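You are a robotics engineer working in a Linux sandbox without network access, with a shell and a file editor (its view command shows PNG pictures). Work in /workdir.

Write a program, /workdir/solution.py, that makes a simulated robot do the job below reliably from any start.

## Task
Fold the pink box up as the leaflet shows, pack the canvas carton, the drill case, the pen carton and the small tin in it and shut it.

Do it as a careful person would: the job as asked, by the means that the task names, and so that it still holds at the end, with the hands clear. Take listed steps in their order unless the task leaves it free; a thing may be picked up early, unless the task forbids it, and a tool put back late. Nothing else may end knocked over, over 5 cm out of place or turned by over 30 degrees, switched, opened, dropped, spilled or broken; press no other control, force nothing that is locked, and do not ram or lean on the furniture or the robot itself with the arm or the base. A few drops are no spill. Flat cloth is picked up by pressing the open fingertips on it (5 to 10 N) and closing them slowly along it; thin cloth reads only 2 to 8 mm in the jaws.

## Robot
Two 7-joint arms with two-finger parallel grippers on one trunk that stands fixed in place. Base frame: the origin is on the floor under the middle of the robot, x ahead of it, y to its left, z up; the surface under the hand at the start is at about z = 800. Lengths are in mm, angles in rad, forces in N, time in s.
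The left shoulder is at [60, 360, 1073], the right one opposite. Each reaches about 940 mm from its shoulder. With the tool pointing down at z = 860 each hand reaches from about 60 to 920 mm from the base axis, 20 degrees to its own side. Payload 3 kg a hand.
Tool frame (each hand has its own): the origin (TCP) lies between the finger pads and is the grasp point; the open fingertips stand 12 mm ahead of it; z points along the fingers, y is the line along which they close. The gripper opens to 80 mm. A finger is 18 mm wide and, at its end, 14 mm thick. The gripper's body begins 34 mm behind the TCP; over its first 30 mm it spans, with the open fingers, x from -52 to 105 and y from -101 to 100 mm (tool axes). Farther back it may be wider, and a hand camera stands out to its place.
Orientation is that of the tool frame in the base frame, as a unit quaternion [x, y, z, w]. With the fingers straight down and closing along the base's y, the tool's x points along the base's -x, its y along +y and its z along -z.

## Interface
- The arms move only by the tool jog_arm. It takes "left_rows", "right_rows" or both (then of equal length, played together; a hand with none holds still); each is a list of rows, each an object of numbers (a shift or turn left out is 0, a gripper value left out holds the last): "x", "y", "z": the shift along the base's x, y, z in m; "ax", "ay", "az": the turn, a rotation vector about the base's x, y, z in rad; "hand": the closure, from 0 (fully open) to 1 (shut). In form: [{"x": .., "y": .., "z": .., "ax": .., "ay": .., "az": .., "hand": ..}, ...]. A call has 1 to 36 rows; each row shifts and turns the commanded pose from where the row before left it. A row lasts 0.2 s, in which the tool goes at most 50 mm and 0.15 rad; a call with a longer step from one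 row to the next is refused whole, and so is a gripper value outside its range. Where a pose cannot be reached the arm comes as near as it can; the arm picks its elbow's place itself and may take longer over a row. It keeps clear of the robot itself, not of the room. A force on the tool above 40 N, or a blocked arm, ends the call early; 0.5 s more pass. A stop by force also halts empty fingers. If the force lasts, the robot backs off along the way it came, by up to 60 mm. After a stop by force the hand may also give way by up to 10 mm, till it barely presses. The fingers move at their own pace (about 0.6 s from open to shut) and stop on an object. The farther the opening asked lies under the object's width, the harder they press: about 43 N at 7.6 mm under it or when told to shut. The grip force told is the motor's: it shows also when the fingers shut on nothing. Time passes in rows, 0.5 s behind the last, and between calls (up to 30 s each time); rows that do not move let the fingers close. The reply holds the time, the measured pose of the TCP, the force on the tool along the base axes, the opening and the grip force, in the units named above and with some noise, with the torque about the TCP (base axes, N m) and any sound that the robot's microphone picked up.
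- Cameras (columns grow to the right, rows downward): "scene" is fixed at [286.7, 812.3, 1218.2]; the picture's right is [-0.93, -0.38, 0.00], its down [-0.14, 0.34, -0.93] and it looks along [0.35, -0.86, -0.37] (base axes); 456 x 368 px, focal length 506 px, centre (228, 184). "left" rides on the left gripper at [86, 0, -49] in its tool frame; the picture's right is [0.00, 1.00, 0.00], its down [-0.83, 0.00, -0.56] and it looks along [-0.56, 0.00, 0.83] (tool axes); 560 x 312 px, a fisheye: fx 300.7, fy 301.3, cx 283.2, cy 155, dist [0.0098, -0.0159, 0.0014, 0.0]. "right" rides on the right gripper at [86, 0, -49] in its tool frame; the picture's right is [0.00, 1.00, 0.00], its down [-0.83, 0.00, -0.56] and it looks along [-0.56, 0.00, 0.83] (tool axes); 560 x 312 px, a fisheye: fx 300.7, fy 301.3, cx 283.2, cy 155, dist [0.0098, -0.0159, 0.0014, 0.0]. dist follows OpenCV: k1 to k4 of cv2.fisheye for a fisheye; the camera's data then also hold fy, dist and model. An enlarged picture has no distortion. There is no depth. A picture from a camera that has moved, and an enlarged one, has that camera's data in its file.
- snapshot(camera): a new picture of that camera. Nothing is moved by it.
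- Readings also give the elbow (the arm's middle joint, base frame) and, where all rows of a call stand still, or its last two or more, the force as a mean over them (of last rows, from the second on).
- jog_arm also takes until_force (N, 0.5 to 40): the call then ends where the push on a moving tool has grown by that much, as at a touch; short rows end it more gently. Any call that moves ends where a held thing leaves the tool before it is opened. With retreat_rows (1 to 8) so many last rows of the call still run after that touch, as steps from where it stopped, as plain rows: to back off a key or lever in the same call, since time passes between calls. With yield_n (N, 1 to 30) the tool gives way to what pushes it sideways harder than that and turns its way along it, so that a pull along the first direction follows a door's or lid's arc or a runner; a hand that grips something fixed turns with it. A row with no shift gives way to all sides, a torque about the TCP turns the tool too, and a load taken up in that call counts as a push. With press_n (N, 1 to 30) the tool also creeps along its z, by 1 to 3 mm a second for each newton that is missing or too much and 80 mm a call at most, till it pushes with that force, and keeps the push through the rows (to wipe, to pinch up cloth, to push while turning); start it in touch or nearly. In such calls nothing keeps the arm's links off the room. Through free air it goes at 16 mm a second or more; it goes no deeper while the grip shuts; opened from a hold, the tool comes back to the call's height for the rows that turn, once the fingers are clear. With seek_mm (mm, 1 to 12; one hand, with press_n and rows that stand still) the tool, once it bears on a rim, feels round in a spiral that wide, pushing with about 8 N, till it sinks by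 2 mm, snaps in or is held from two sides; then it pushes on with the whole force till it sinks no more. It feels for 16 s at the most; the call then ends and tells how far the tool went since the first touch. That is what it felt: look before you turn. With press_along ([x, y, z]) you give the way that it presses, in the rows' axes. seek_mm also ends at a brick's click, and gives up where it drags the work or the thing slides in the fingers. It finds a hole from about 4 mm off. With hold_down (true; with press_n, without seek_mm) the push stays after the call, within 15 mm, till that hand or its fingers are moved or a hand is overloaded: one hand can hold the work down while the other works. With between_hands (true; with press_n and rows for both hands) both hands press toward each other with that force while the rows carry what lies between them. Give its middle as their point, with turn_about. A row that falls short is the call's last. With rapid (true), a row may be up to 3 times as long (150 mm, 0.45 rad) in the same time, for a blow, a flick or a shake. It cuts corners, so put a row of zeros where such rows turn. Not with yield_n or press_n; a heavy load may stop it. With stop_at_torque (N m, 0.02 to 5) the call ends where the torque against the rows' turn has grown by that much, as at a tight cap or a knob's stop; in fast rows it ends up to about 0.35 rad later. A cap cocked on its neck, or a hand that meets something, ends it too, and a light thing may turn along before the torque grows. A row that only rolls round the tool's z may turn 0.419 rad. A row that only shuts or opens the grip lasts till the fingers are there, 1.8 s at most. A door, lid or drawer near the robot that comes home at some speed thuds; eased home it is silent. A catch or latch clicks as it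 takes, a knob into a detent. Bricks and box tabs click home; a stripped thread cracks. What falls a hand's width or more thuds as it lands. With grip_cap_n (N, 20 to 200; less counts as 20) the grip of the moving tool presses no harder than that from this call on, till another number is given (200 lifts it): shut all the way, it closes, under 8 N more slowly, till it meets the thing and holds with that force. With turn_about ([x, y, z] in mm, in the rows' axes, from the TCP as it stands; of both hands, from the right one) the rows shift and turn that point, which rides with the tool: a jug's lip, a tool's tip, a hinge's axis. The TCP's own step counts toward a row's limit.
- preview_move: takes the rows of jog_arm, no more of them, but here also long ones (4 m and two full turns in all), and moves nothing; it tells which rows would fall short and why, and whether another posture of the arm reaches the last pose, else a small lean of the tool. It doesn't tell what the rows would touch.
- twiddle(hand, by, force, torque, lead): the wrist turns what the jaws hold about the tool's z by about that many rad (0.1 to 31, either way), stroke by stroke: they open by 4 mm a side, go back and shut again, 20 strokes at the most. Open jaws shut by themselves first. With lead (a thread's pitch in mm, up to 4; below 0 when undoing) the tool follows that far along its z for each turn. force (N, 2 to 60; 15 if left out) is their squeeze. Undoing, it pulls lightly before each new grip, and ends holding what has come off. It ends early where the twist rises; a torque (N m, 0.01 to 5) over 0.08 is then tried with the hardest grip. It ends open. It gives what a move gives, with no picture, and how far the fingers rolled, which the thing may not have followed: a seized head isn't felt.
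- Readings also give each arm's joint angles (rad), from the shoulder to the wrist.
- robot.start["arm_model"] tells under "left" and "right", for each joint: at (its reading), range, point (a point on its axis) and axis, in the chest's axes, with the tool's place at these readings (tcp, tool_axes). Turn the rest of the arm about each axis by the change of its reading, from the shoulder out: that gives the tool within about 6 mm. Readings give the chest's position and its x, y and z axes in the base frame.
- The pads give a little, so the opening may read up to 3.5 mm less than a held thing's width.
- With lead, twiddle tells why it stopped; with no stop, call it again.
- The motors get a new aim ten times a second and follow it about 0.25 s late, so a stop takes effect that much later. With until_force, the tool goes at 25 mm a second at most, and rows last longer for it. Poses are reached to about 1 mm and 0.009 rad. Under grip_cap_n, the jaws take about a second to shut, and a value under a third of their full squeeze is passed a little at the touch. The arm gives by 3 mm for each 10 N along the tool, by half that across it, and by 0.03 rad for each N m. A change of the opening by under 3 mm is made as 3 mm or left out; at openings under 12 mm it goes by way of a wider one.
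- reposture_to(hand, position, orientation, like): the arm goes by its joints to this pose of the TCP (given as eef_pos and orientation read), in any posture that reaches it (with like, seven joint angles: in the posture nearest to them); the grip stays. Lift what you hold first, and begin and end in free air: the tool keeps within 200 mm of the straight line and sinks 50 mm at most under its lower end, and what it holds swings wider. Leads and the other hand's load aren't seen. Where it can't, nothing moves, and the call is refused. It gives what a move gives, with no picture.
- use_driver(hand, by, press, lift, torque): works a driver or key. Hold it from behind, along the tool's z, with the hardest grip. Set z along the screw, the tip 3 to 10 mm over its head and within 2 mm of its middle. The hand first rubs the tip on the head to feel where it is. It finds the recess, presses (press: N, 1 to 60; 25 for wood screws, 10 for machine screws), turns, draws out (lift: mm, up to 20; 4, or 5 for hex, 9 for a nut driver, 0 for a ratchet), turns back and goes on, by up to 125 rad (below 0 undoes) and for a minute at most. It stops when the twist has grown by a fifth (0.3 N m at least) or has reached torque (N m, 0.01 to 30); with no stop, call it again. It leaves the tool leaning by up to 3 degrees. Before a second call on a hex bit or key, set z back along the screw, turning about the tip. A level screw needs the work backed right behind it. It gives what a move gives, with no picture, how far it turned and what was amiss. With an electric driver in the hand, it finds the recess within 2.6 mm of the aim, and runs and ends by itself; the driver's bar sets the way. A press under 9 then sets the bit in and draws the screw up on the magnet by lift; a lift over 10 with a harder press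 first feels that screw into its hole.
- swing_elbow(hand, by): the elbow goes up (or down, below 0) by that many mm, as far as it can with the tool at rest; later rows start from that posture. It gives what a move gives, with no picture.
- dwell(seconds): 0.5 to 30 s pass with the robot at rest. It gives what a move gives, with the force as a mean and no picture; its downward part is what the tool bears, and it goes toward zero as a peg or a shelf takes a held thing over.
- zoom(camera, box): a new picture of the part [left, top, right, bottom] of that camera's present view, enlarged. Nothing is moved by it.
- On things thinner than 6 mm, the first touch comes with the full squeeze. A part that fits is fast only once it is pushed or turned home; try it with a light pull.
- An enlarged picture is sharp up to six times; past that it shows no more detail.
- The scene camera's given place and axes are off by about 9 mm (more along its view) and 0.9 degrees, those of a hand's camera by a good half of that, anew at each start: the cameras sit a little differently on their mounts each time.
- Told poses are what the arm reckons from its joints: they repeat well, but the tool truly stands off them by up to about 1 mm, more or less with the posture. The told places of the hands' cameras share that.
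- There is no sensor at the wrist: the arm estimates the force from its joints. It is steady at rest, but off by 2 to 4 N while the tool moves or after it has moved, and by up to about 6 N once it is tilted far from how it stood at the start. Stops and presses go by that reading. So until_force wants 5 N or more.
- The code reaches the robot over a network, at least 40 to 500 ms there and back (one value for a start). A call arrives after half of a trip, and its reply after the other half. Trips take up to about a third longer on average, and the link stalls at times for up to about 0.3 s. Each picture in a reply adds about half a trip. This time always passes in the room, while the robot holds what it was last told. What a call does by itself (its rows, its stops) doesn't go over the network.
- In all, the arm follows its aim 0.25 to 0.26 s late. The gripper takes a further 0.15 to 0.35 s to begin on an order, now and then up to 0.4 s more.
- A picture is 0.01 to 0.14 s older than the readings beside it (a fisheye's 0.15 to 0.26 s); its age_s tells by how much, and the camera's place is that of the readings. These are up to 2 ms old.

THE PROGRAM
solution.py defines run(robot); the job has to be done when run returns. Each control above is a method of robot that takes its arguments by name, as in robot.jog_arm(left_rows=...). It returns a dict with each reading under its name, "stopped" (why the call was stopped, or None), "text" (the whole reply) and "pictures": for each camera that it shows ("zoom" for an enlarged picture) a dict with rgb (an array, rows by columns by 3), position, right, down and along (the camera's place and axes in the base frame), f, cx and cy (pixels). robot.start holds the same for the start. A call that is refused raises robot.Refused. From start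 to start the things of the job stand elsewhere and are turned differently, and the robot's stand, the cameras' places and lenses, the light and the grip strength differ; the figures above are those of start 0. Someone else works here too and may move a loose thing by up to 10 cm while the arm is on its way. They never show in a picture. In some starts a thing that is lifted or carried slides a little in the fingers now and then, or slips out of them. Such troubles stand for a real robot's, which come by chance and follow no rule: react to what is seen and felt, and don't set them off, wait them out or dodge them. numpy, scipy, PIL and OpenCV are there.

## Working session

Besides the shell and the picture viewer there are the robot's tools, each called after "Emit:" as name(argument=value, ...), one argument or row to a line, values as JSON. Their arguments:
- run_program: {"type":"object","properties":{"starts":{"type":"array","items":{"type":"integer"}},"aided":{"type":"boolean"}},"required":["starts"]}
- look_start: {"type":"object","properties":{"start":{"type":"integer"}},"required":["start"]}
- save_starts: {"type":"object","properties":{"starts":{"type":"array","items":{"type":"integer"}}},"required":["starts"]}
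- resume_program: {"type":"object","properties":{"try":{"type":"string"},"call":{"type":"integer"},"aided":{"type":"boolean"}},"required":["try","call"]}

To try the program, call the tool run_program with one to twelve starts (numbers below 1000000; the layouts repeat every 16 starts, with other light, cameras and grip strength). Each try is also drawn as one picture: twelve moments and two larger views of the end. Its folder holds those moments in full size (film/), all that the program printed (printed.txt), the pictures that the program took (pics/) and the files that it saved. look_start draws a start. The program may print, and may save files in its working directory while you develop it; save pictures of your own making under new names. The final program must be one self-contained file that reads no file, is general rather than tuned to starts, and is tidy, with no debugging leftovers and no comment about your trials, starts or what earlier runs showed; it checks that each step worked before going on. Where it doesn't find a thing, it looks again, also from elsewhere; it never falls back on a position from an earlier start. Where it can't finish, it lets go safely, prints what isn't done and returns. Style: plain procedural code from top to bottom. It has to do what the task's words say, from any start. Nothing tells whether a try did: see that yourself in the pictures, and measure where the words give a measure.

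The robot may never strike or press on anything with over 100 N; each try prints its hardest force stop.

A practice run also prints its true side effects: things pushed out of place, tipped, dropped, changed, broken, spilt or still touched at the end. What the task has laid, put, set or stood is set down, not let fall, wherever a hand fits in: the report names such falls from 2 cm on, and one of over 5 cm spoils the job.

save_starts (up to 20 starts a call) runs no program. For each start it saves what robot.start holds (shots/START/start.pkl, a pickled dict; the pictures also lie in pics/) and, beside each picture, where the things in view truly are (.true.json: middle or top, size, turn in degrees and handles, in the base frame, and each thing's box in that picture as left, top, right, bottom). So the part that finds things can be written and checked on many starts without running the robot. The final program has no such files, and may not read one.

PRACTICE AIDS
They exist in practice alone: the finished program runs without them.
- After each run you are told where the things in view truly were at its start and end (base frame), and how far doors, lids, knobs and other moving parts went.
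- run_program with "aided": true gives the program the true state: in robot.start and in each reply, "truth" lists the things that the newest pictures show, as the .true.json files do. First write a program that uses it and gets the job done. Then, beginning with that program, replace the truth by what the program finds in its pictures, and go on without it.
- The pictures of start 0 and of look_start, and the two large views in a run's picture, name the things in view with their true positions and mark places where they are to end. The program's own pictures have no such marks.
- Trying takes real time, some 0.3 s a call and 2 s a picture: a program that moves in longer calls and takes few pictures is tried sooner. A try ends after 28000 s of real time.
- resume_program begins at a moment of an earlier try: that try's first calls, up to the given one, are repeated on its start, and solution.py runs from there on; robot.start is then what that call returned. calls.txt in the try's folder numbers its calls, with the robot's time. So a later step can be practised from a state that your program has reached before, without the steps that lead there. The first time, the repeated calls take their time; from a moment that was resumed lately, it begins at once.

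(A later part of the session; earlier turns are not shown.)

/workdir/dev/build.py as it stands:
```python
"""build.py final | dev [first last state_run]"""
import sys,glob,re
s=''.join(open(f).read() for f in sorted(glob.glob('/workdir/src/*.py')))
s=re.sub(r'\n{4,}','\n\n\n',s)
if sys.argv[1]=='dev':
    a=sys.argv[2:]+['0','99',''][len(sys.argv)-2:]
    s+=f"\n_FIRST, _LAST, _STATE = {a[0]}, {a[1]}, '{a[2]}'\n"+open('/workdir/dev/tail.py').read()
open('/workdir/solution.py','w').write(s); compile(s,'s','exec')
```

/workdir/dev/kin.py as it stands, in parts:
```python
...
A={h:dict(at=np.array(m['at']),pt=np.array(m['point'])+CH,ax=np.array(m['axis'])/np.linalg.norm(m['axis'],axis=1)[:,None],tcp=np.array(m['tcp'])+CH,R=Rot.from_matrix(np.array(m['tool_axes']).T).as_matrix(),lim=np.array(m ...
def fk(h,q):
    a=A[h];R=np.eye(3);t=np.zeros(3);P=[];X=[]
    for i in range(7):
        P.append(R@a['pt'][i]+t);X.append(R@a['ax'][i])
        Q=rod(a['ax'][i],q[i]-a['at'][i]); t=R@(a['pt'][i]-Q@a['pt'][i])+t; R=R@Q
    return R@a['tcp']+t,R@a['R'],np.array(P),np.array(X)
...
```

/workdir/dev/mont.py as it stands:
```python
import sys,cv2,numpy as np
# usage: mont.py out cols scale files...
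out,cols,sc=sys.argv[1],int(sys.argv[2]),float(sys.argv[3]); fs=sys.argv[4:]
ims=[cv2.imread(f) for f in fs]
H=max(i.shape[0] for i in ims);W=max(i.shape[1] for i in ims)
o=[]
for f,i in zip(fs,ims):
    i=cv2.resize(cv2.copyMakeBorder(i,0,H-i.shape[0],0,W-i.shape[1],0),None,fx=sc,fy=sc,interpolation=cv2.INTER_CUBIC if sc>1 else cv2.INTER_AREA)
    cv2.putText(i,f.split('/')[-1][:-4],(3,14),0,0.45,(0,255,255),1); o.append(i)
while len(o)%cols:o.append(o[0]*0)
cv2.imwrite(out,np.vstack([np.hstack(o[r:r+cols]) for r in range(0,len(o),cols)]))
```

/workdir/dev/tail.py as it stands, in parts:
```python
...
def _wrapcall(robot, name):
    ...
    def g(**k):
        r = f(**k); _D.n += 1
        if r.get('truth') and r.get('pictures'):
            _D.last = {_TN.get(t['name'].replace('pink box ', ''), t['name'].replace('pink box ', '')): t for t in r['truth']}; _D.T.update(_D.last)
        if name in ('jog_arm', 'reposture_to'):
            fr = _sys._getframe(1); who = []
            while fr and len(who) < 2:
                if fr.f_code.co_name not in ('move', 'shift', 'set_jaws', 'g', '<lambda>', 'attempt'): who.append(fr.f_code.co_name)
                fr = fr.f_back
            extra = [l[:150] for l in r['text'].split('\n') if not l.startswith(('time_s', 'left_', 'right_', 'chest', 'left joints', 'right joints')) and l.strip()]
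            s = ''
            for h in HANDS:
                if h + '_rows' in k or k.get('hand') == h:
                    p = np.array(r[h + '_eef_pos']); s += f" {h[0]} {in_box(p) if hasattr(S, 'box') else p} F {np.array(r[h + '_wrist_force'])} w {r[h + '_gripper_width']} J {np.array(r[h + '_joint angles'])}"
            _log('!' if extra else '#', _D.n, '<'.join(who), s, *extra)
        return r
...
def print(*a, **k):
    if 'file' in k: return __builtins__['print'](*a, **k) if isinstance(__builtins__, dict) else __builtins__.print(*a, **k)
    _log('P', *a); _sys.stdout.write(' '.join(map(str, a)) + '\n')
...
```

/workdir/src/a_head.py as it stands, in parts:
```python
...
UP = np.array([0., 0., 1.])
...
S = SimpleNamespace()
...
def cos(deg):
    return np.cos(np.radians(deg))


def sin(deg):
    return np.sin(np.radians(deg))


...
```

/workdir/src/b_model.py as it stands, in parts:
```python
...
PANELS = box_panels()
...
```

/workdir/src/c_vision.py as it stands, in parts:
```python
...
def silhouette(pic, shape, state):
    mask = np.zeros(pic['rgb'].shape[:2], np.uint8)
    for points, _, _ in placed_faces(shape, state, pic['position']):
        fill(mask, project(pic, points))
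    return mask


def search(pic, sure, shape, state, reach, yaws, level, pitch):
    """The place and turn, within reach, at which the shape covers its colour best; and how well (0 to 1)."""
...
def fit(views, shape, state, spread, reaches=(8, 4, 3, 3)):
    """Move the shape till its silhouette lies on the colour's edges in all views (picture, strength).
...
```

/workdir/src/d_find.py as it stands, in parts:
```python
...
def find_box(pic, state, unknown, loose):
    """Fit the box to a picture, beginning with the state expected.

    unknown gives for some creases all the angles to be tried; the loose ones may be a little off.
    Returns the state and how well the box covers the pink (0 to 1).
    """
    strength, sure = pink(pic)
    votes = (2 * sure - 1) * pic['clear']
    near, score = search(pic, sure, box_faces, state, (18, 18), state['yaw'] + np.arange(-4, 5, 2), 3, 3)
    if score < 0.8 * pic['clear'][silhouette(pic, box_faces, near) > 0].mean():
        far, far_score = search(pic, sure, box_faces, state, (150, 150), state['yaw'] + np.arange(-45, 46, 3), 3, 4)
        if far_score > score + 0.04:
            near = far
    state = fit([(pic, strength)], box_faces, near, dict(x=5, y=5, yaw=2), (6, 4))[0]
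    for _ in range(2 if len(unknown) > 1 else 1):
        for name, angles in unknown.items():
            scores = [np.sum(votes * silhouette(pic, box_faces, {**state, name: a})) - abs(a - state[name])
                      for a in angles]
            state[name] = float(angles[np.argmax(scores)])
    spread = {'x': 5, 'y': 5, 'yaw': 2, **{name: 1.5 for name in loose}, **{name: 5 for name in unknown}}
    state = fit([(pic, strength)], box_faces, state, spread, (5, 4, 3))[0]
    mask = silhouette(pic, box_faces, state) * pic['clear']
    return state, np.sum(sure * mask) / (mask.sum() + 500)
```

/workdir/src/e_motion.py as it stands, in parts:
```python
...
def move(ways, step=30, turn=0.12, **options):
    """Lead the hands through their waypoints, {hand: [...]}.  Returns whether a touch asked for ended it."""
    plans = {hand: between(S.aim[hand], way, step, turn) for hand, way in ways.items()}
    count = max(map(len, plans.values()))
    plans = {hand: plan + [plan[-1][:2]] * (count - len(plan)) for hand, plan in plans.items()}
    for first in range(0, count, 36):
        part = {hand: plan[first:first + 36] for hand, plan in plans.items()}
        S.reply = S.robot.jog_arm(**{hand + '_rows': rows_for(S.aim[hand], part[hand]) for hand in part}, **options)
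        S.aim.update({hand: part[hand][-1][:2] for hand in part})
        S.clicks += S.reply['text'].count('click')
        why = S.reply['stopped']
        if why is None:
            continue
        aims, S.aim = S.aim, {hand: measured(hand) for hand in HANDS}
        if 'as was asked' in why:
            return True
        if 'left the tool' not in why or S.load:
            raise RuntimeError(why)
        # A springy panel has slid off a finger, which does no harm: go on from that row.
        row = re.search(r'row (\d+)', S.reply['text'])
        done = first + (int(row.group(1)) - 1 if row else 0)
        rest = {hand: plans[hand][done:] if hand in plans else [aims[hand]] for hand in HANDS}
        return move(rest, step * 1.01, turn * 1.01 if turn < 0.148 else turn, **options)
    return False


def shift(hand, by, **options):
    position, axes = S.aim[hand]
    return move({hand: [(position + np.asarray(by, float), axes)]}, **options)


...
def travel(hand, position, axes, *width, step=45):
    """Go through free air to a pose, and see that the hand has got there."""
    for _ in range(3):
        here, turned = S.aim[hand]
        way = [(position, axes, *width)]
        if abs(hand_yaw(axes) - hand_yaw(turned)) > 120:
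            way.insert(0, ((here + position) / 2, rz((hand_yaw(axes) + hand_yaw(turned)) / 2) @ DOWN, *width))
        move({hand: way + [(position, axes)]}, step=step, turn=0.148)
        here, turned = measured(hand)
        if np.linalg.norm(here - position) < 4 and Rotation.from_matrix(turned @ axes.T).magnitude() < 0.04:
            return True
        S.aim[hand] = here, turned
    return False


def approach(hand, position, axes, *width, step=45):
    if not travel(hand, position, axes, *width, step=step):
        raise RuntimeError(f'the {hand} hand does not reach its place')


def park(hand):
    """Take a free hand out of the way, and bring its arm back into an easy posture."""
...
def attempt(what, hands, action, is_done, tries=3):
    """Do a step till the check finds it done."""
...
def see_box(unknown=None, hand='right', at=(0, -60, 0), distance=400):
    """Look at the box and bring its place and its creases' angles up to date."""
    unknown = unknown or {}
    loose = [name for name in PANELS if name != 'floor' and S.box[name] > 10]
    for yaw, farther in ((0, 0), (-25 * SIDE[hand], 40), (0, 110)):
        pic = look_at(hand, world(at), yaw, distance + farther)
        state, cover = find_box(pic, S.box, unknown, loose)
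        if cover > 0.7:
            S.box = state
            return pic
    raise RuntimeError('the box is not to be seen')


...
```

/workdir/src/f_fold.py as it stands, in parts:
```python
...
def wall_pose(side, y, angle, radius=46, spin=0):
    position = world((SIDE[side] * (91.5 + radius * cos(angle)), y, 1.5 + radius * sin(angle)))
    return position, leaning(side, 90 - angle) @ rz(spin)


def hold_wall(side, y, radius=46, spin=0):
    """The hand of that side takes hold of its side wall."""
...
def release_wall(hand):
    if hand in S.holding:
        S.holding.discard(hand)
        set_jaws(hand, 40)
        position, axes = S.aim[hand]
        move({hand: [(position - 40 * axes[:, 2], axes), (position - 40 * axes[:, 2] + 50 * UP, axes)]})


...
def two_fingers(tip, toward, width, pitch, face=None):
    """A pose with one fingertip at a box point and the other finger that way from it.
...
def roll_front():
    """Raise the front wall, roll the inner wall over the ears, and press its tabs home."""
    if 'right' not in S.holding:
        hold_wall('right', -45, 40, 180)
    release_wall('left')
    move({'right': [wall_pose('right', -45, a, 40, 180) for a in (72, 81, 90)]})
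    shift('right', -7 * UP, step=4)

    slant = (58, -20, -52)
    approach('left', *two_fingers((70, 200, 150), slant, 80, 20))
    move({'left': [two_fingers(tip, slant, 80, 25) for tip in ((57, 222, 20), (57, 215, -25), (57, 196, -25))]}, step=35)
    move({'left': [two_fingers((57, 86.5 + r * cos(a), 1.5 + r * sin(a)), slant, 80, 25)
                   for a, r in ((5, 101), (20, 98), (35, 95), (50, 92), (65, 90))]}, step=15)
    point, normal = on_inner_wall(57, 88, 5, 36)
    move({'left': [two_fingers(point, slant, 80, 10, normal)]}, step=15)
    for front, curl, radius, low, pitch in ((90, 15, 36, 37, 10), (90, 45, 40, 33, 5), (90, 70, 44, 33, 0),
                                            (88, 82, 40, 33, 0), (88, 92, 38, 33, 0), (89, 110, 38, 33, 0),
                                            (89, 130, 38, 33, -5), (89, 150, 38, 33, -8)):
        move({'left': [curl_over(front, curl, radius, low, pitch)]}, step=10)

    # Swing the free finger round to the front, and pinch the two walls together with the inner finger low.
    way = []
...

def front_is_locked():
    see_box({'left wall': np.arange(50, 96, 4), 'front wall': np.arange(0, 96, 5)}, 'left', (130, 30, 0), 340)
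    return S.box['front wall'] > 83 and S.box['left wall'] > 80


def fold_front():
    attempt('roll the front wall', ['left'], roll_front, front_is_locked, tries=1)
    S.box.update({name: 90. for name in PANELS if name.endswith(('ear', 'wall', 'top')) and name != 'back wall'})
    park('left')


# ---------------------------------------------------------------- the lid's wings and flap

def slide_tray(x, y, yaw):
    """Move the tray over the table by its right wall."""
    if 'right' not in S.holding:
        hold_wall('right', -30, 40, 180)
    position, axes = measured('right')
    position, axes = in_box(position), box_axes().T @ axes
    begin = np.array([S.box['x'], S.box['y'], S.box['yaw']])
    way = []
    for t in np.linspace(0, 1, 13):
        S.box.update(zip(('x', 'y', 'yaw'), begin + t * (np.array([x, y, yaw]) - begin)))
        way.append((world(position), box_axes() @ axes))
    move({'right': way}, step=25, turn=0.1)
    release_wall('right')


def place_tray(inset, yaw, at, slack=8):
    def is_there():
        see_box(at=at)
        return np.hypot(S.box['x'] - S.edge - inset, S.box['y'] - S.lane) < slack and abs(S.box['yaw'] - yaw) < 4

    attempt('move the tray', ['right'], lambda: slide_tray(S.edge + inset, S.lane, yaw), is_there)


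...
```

```bash
cd /workdir; grep -E "^[#!] (1|2|8|17|61|63|65|67|69|93|96|100|102|111|119|124|128|130|136|137|138|141|147|148|149|150|161|167|168|169) " runs/044*/log.txt | sed -E 's/F \[[^]]*\]//g; s/left hand out.*//' | cut -c1-150; cat dev/kin.py; ls runs/044*/film | head -20
```

```text
# 1 travel<park  l [ 399.   449.6 1099.9]  w 80.0 J [ 0.1 -0.7 -0.3  2.6 -0.2  1.2 -0.1]
# 2 travel<find_blank  r [ 420.  -379.6 1130. ]  w 80.0 J [ 0.  -0.6 -0.1  2.5 -0.   1.3 -0. ]
# 17 travel<look_at  r [-61.2 -52.3 309.4]  w 79.4 J [ 0.2  0.1 -0.2  1.8  0.   1.5 -0. ]
# 61 travel<look_at  r [  2.7   1.1 309.6]  w 79.4 J [ 0.1 -0.1  0.   2.   0.   1.5  0.2]
# 63 travel<park  r [-226.8   75.2  300. ]  w 79.4 J [-0.1 -0.4 -0.2  2.4 -0.1  1.1 -0.3]
# 69 travel<look_at  r [  3.2   1.3 309.8]  w 79.4 J [ 0.1 -0.1  0.   2.   0.   1.5  0.1]
# 93 travel<approach  l [128.   -9.2 134.8]  w 50.0 J [0.8 0.5 0.  1.9 0.5 0.6 0.4]
# 96 travel<approach  r [-135.7  127.6  122.9]  w 0.0 J [ 0.  -0.3 -0.2  2.8  0.2  0.7 -0.4]
# 100 travel<look_at  r [-147.    85.5  233.2]  w 79.6 J [-0.  -0.3 -0.1  2.4 -0.1  1.2 -0.1]
# 102 travel<approach  r [-126.8    1.4  134.1]  w 49.6 J [-0.   0.1 -0.2  2.4  0.6  0.9 -0.6]
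# 111 travel<look_at  l [151.7  84.3 233.1]  w 79.4 J [ 0.9  0.3 -0.1  1.7  0.2  1.3  0.7]
# 119 travel<approach  l [129.1   9.9 133.9]  w 49.6 J [ 0.8  0.4 -0.   1.9  0.6  0.5  0.4]
# 124 travel<approach  r [-135.6 -124.1  121.8]  w 0.0 J [ 0.1  0.4 -0.2  2.   0.3  0.9 -0.4]
# 128 travel<look_at  r [-146.4  -34.3  233.1]  w 80.0 J [ 0.1  0.1 -0.2  2.   0.   1.3 -0.1]
# 130 travel<approach  r [-124.   -42.3  129.3]  w 50.0 J [-0.7  0.2  0.6  2.2  0.4  0.8 -3.6]
# 136 roll_front<fold_front  r [-89.7 -44.6  40.9]  w 2.8 J [-0.3  0.3  0.3  2.3 -0.2  0.5 -3. ]
# 137 travel<approach  l [112.5 191.  127.8]  w 79.8 J [ 1.2  0.3 -0.   2.1  2.6  0.1 -1.6]
# 138 roll_front<fold_front  l [ 98.8 189.5 -47.6]  w 79.8 J [ 2.2  1.2 -1.   2.1  2.8  0.6 -0.9]
# 141 roll_front<fold_front  l [76.4 78.6 72.2]  w 76.8 J [ 1.8  0.9 -1.   2.   2.   0.9 -0.5]
# 147 roll_front<fold_front  l [69.2 37.9 50.4]  w 56.9 J [ 1.4  0.9 -0.7  1.5  0.9  1.   0.1]
! 148 roll_front<fold_front  l [67.9 39.6 50.7]  w 56.4 J [ 1.3  0.8 -0.5  1.5  0.6  1.   0.3] 
! 149 roll_front<fold_front  l [ 57.2 100.5  45.9]  w 80.0 J [ 1.7  0.9 -0.9  1.7  0.8  0.9  2. ] 
! 150 roll_front<fold_front  l [57.  99.  44.9]  w 46.0 J [ 1.7  0.9 -0.9  1.7  0.8  0.9  2. ] 
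! 161 roll_front<fold_front  l [ 57.5 113.2  85.5]  w 39.6 J [ 1.9  1.  -1.1  1.8  0.8  0.9  2.1] 
# 167 travel<park  l [676.1  72.3 186.7]  w 79.6 J [ 2.2  0.6 -2.4  2.8  0.5  0.9 -0.6]
# 168 travel<park  l [675.9  71.5 301. ]  w 79.6 J [ 2.2  0.8 -2.5  2.6  0.4  1.3 -0.7]
# 169 park<fold_front  l [675.8  71.8 300. ]  w 79.6 J [-0.3 -0.6  0.   2.6  0.   1.2 -0.3]
import numpy as np,pickle
from scipy.spatial.transform import Rotation as Rot
from lib0 import *
M=pickle.load(open('/workdir/shots/0/start.pkl','rb'))['arm_model']
CH=np.array([0,0,1073.])
def rod(a,t):
    K=np.array([[0,-a[2],a[1]],[a[2],0,-a[0]],[-a[1],a[0],0]]); return np.eye(3)+np.sin(t)*K+(1-np.cos(t))*K@K
A={h:dict(at=np.array(m['at']),pt=np.array(m['point'])+CH,ax=np.array(m['axis'])/np.linalg.norm(m['axis'],axis=1)[:,None],tcp=np.array(m['tcp'])+CH,R=Rot.from_matrix(np.array(m['tool_axes']).T).as_matrix(),lim=np.array(m['range'])) for h,m in M.items()}
def fk(h,q):
    a=A[h];R=np.eye(3);t=np.zeros(3);P=[];X=[]
    for i in range(7):
        P.append(R@a['pt'][i]+t);X.append(R@a['ax'][i])
        Q=rod(a['ax'][i],q[i]-a['at'][i]); t=R@(a['pt'][i]-Q@a['pt'][i])+t; R=R@Q
    return R@a['tcp']+t,R@a['R'],np.array(P),np.array(X)
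def ik(h,p,R,q=None,n=80):
    a=A[h]; q=np.array(a['at'] if q is None else q,float)
    for it in range(n):
        p0,R0,P,X=fk(h,q)
        e=np.r_[(p-p0)/300,Rot.from_matrix(R@R0.T).as_rotvec()]
        if np.linalg.norm(e)<5e-4: break
        J=np.vstack([np.cross(X,p0-P).T/300,X.T])
        for k in range(2):
            d=J.T@np.linalg.solve(J@J.T+1e-3*np.eye(6),e)
            bad=((q<=a['lim'][:,0])&(d<0))|((q>=a['lim'][:,1])&(d>0))
            if not bad.any():break
            J[:,bad]=0
        q=np.clip(q+d*min(1,0.2/np.abs(d).max()),a['lim'][:,0],a['lim'][:,1])
    return q,np.linalg.norm(e)*300
def margin(h,q):
    l=A[h]['lim'];m=np.minimum(q-l[:,0],l[:,1]-q);return m.min(),int(m.argmin())+1
if __name__=='__main__':
    print(fk('right',[0.045, 0.305, 0.023, 2.475, -0.031, 0.361, -0.005])[0],fk('left',[0.627, 1.309, 0.208, 0.764, -0.23, 0.649, 0.003])[0])
    # tilt limits (deg) in four directions
    for h,pts in (('right',[(x,y) for y in (-100,-300,-550) for x in (450,500,600,700,800,860)]),('left',[(x,y) for y in (-100,-200,-300) for x in (500,600,700)])):
        for x,y in pts:
            out=[]
            for name,f in (('point+x',lambda a:Ry(-a)),('-x',Ry),('+y',Rx),('-y',lambda a:Rx(-a))):
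                q=None;ok=[]
                for a in range(0,91,5):
                    q,e=ik(h,np.array([x,y,830.]),f(a)@DOWN,q,40)
                    if e<2 and fk(h,q)[2][3][2]>1000: ok.append(a)
                out.append(f'{name}:{ok[0]}..{ok[-1]}' if ok else name+':none')
            print(h,x,y,*out)
00_0s.png
01_21s.png
02_45s.png
03_62s.png
04_85s.png
05_105s.png
06_133s.png
07_162s.png
08_205s.png
09_247s.png
10_311s.png
11_352s.png
```

View /workdir/runs/044_start13/film.png

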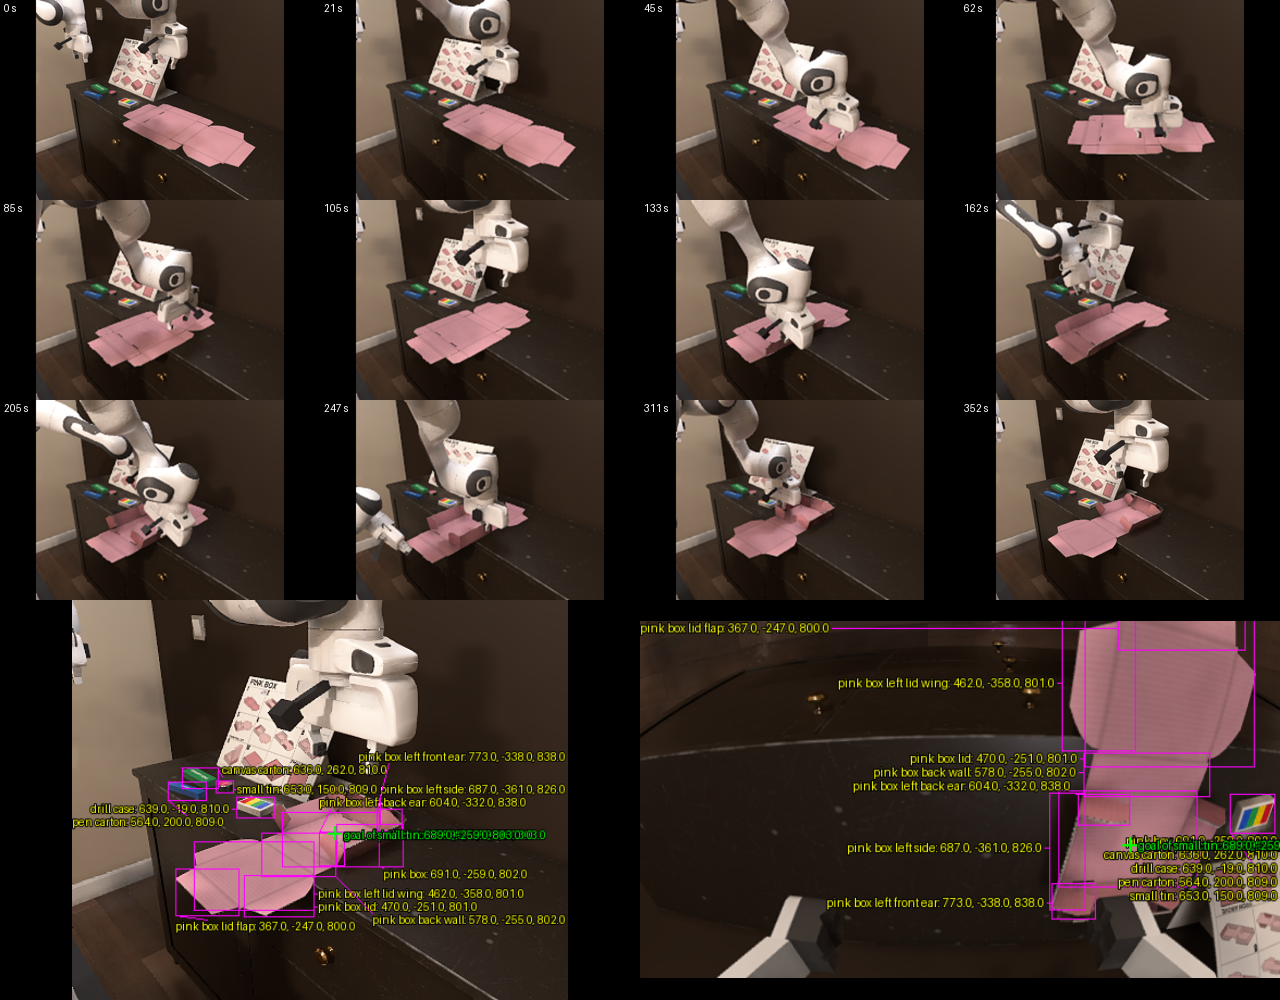

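```bash
cd /workdir; cat > v/k1.py <<'E'
import sys; sys.path.insert(0,'dev')
from kin import *
np.set_printoptions(precision=2,suppress=True,linewidth=200)
print(A['left']['lim'].T); print(A['right']['lim'].T)
def show(h,q):
    p,R,P,X=fk(h,np.array(q)); print(h,'tcp',p.round(),'z',R[:,2]); print(np.round(P).astype(int).tolist())
show('right',[-.3,.3,.3,2.3,-.2,.5,-3.0])
for q in ([2.2,1.2,-1,2.1,2.8,.6,-.9],[1.4,.9,-.7,1.5,.9,1,.1],[1.3,.8,-.5,1.5,.6,1.,.3],[1.7,.9,-.9,1.7,.8,.9,2.],[1.9,1.,-1.1,1.8,.8,.9,2.1]): show('left',q)
E
python v/k1.py; python dev/mont.py v/a.png 2 1 runs/044*/film/09* runs/044*/film/10* $(ls runs/023*/film/* | sed -n '7p;9p')
```

```text
[[-2.86 -1.73 -2.86  0.1  -2.86 -0.58 -3.65]
 [ 2.86  1.73  2.86  3.04  2.86  3.12  2.08]]
[[-2.86 -1.73 -2.86  0.1  -2.86 -0.58 -3.65]
 [ 2.86  1.73  2.86  3.04  2.86  3.12  2.08]]
right tcp [ 601. -353.  868.] z [ 0.06 -0.01 -1.  ]
[[60, -360, 1073], [60, -360, 1073], [149, -388, 1375], [228, -386, 1352], [501, -365, 1070], [501, -365, 1070], [594, -352, 968]]
left tcp [ 363. -164.  768.] z [ 0.41 -0.66 -0.63]
[[60, 360, 1073], [60, 360, 1073], [-113, 122, 1187], [-67, 68, 1146], [211, -83, 914], [211, -83, 914], [322, -98, 831]]
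left tcp [ 506. -204.  857.] z [-0.1  -0.18 -0.98]
[[60, 360, 1073], [60, 360, 1073], [102, 116, 1269], [161, 86, 1220], [446, -133, 1062], [446, -133, 1062], [516, -186, 955]]
left tcp [ 478. -212.  870.] z [-0.12 -0.08 -0.99]
[[60, 360, 1073], [60, 360, 1073], [121, 142, 1293], [172, 104, 1241], [429, -146, 1080], [429, -146, 1080], [490, -203, 969]]
left tcp [ 463. -184.  859.] z [ 0.08 -0.01 -1.  ]
[[60, 360, 1073], [60, 360, 1073], [28, 115, 1269], [88, 75, 1229], [369, -140, 1059], [369, -140, 1059], [455, -183, 958]]
left tcp [ 460. -154.  870.] z [ 0.22  0.11 -0.97]
[[60, 360, 1073], [60, 360, 1073], [-26, 108, 1244], [37, 65, 1212], [339, -133, 1059], [339, -133, 1059], [438, -166, 967]]
```

View /workdir/v/a.png

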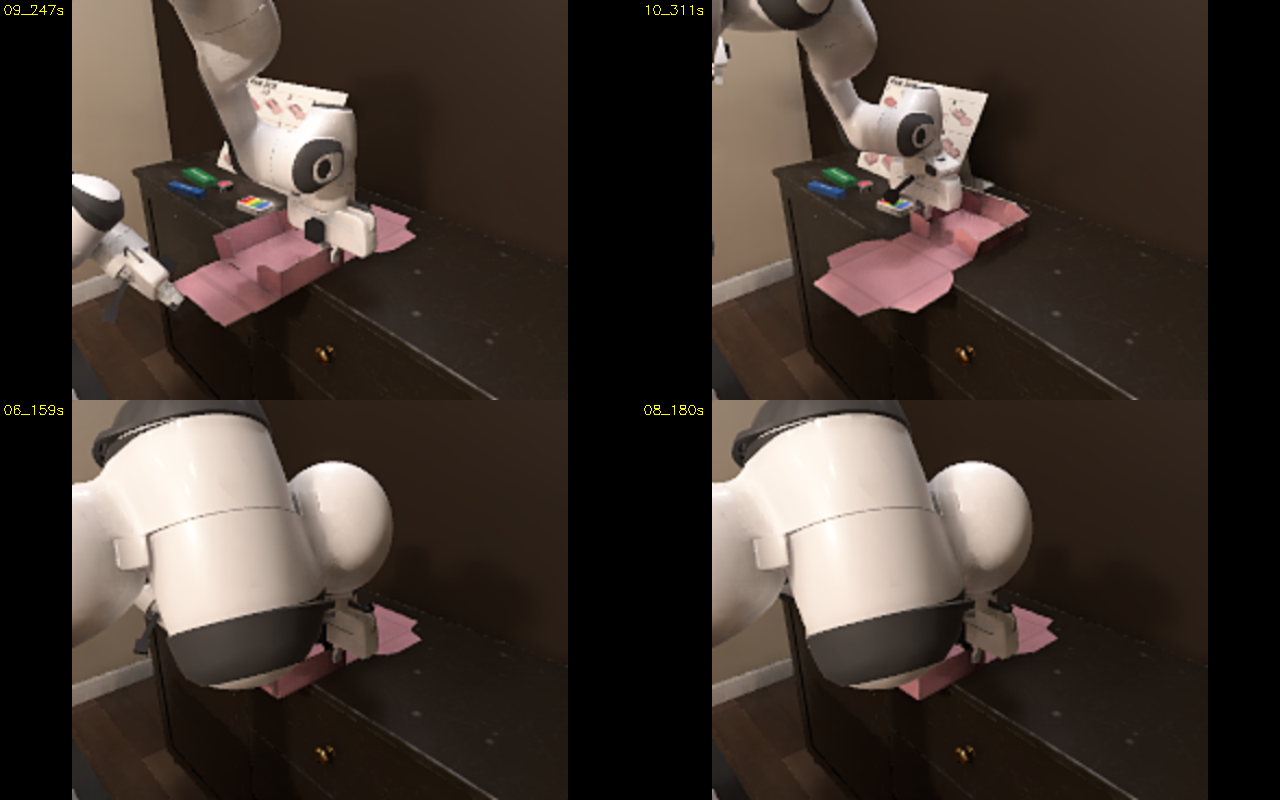

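```bash
cd /workdir
python - <<'E'
s=open('src/e_motion.py').read()
s=s.replace("""        if why is None:
            continue
""","""        short = re.search(r'short by ([\\d.]+) mm and ([\\d.]+) rad', S.reply['text'])
        if why is None and short and (float(short.group(1)) > 3 or float(short.group(2)) > 0.08):
            why = 'the arm falls short'
        if why is None:
            continue
""")
s=s.replace("""        move({hand: way + [(position, axes)]}, step=step, turn=0.148)
""","""        try:
            move({hand: way + [(position, axes)]}, step=step, turn=0.148)
        except RuntimeError as trouble:
            if 'falls short' not in str(trouble):
                raise
""")
s=s.replace("""        state, cover = find_box(pic, S.box, unknown, loose)
        if cover > 0.7:""","""        state, share = find_box(pic, S.box, unknown, loose)
        if share > 0.55:""")
open('src/e_motion.py','w').write(s)
s=open('src/d_find.py').read()
s=s.replace("""    state = fit([(pic, strength)], box_faces, state, spread, (5, 4, 3))[0]
    mask = silhouette(pic, box_faces, state) * pic['clear']
    return state, np.sum(sure * mask) / (mask.sum() + 500)
""","""    return fit([(pic, strength)], box_faces, state, spread, (5, 4, 3))
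""").replace("Returns the state and how well the box covers the pink (0 to 1).","Returns the state and the share of its outline that fits.")
open('src/d_find.py','w').write(s)
s=open('src/f_fold.py').read()
s=s.replace("""    if 'right' not in S.holding:
        hold_wall('right', -45, 40, 180)
    release_wall('left')
    move({'right': [wall_pose('right', -45, a, 40, 180) for a in (72, 81, 90)]})
    shift('right', -7 * UP, step=4)

    slant = (58, -20, -52)
    approach('left', *two_fingers((70, 200, 150), slant, 80, 20))
    move({'left': [two_fingers(tip, slant, 80, 25) for tip in ((57, 222, 20), (57, 215, -25), (57, 196, -25))]}, step=35)
    move({'left': [two_fingers((57, 86.5 + r * cos(a), 1.5 + r * sin(a)), slant, 80, 25)
                   for a, r in ((5, 101), (20, 98), (35, 95), (50, 92), (65, 90))]}, step=15)
""","""    hold_wall('right', -55, 40, 180)
    move({'right': [wall_pose('right', -55, a, 40, 180) for a in (72, 81, 90)]})
    shift('right', -7 * UP, step=4)

    slant = (58, -20, -52)
    approach('left', *two_fingers((57, 222, 110), (58, -10, -20), 80, 25))
    move({'left': [two_fingers(tip, (58, -10, -20), 80, 25) for tip in ((57, 222, 20), (57, 215, -25), (57, 196, -25))]})
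    move({'left': [two_fingers((57, 86.5 + r * cos(a), 1.5 + r * sin(a)), (58, -10 - a / 6.5, -20 - a / 2), 80, 25)
                   for a, r in ((5, 101), (20, 98), (35, 95), (50, 92), (65, 90))]}, step=15)
""")
old=s[s.index("def front_is_locked"):s.index("# ---------------------------------------------------------------- the lid's wings")]
new='''def front_is_locked():
    park('left')
    release_wall('right')
    see_box({name: np.arange(30, 96, 5) for name in ('front wall', 'left wall', 'right wall')})
    return min(S.box[name] for name in ('front wall', 'left wall', 'right wall')) > 82


def fold_front():
    release_wall('left')
    park('left')
    place_tray(35, 60, (0, -60, 0))
    attempt('roll the front wall', ['left'], roll_front, front_is_locked, tries=1)
    S.box.update({name: 90. for name in PANELS if name.endswith(('ear', 'wall', 'top')) and name != 'back wall'})


'''
s=s.replace(old,new)
s=s.replace("""    if 'right' not in S.holding:
        hold_wall('right', -30, 40, 180)
    position, axes""","""    hold_wall('right', -30, 40, 180)
    position, axes""")
s=s.replace("""    move({'right': way}, step=25, turn=0.1)
    release_wall('right')""","""    move({'right': way}, step=25, turn=0.1)
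    release_wall('right')""")
open('src/f_fold.py','w').write(s)
s=open('dev/tail.py').read()
s=s.replace("J {np.array(r[h + '_joint angles'])}","J [{' '.join('%.2f' % q for q in r[h + '_joint angles'])}]")
open('dev/tail.py','w').write(s)
E
python dev/build.py dev
```

```text
(no output)
```

Emit:
run_program(
  starts=[10],
  aided=true,
)

```text
start 10: the program ran to its end; ended at 311 s after 195 calls; force stops 1, the hardest at 40 N; side effects: none; picture: runs/045_start10/film.png
truly, at the start (base frame, mm): pink box middle [669.0, -291.0, 801.0], turned 174.0 degrees; canvas carton middle [578.0, 303.0, 810.0], turned -166.0 degrees; pink box inside top [669.0, -293.0, 803.0], turned 174.0 degrees; drill case middle [604.0, -19.0, 810.0], turned 5.0 degrees; pen carton middle [578.0, 126.0, 809.0], turned -68.0 degrees; small tin middle [508.0, -63.0, 809.0], turned -57.0 degrees; leaflet middle [776.0, 133.0, 933.0], turned -89.0 degrees; pink box right side middle [551.0, -280.0, 801.0], turned to 0.0 degrees (shut 90.0, open 0.0); pink box right front ear middle [562.0, -168.0, 801.0], turned to -0.0 degrees (shut 90.0, open 0.0); pink box right back ear middle [540.0, -392.0, 801.0], turned to 0.0 degrees (shut 90.0, open 0.0); pink box front wall middle [680.0, -178.0, 801.0], turned to -0.0 degrees (shut 90.0, open 0.0); pink box wall top middle [683.0, -149.0, 801.0], turned to -0.0 degrees (shut 90.0, open 0.0); pink box inner wall middle [685.0, -119.0, 801.0], turned to -0.0 degrees (shut 90.0, open 0.0); pink box back wall middle [658.0, -404.0, 801.0], turned to -0.0 degrees (shut 90.0, open 0.0); pink box right lid wing middle [540.0, -504.0, 801.0], turned to 0.0 degrees (shut 90.0, open 0.0); pink box left side middle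 [786.0, -302.0, 801.0], turned to 0.0 degrees (shut 90.0, open 0.0)
truly, at the end (base frame, mm): pink box middle [520.0, -270.0, 802.0], turned -120.0 degrees; canvas carton middle [578.0, 303.0, 810.0], turned -166.0 degrees; pink box inside top [521.0, -271.0, 803.0], turned -120.0 degrees; drill case middle [604.0, -19.0, 810.0], turned 5.0 degrees; pen carton middle [578.0, 126.0, 809.0], turned -68.0 degrees; small tin middle [512.0, -73.0, 809.0], turned -60.0 degrees; pink box wall top middle [448.0, -228.0, 856.0], turned to 69.8 degrees (shut 90.0, open 0.0); pink box left front ear middle [480.0, -174.0, 829.0], turned to 89.6 degrees (shut 90.0, open 0.0); pink box inner wall middle [451.0, -230.0, 831.0], turned to 108.0 degrees (shut 90.0, open 0.0); pink box front wall middle [445.0, -226.0, 828.0], turned to 89.8 degrees (shut 90.0, open 0.0); pink box left side middle [566.0, -190.0, 828.0], turned to 88.3 degrees (shut 90.0, open 0.0); pink box right front ear middle [416.0, -282.0, 829.0], turned to 89.6 degrees (shut 90.0, open 0.0); pink box right side middle [473.0, -350.0, 828.0], turned to 88.3 degrees (shut 90.0, open 0.0); pink box left back ear middle [624.0, -258.0, 829.0], turned to 87.4 degrees (shut 90.0, open 0.0); pink box right back ear middle [560.0, -367.0, 829.0], turned to 88.7 degrees (shut 90.0, open 0.0); pink box back wall middle [617.0, -327.0, 802.0], turned to -0.0 degrees (shut 90.0, open 0.0)
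truly, parts that move: pink box right side turns from 90 (shut) to 0 (open) degrees: 0 at the start, 0 to 129.3 on the way, 88.3 at the end; pink box right front ear turns from 90 (shut) to 0 (open) degrees: -0 at the start, -0 to 172 on the way, 89.6 at the end; pink box right back ear turns from 90 (shut) to 0 (open) degrees: 0 at the start, 0 to 172 on the way, 88.7 at the end; pink box front wall turns from 90 (shut) to 0 (open) degrees: -0 at the start, -0.5 to 90.6 on the way, 89.8 at the end; pink box wall top turns from 90 (shut) to 0 (open) degrees: -0 at the start, -0.2 to 98.8 on the way, 69.8 at the end; pink box inner wall turns from 90 (shut) to 0 (open) degrees: -0 at the start, -0.1 to 109.9 on the way, 108 at the end; pink box back wall turns from 90 (shut) to 0 (open) degrees: -0 at the start, -1.9 to 0.2 on the way, -0 at the end; pink box right lid wing turns from 90 (shut) to 0 (open) degrees: 0 at the start, 0 to 0.7 on the way, 0.7 at the end
drag the blank: stopped in row 4 (right hand): the force on the tool passed its limit at 40 N (the readings are from after the stop); the commanded pose is now the measured one
Stopped: the arm falls short.  Not done: roll the front wall; fold the lid's wings; fold the lid's flap; set the wings upright.
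The left hand could not be taken clear: the arm falls short
```

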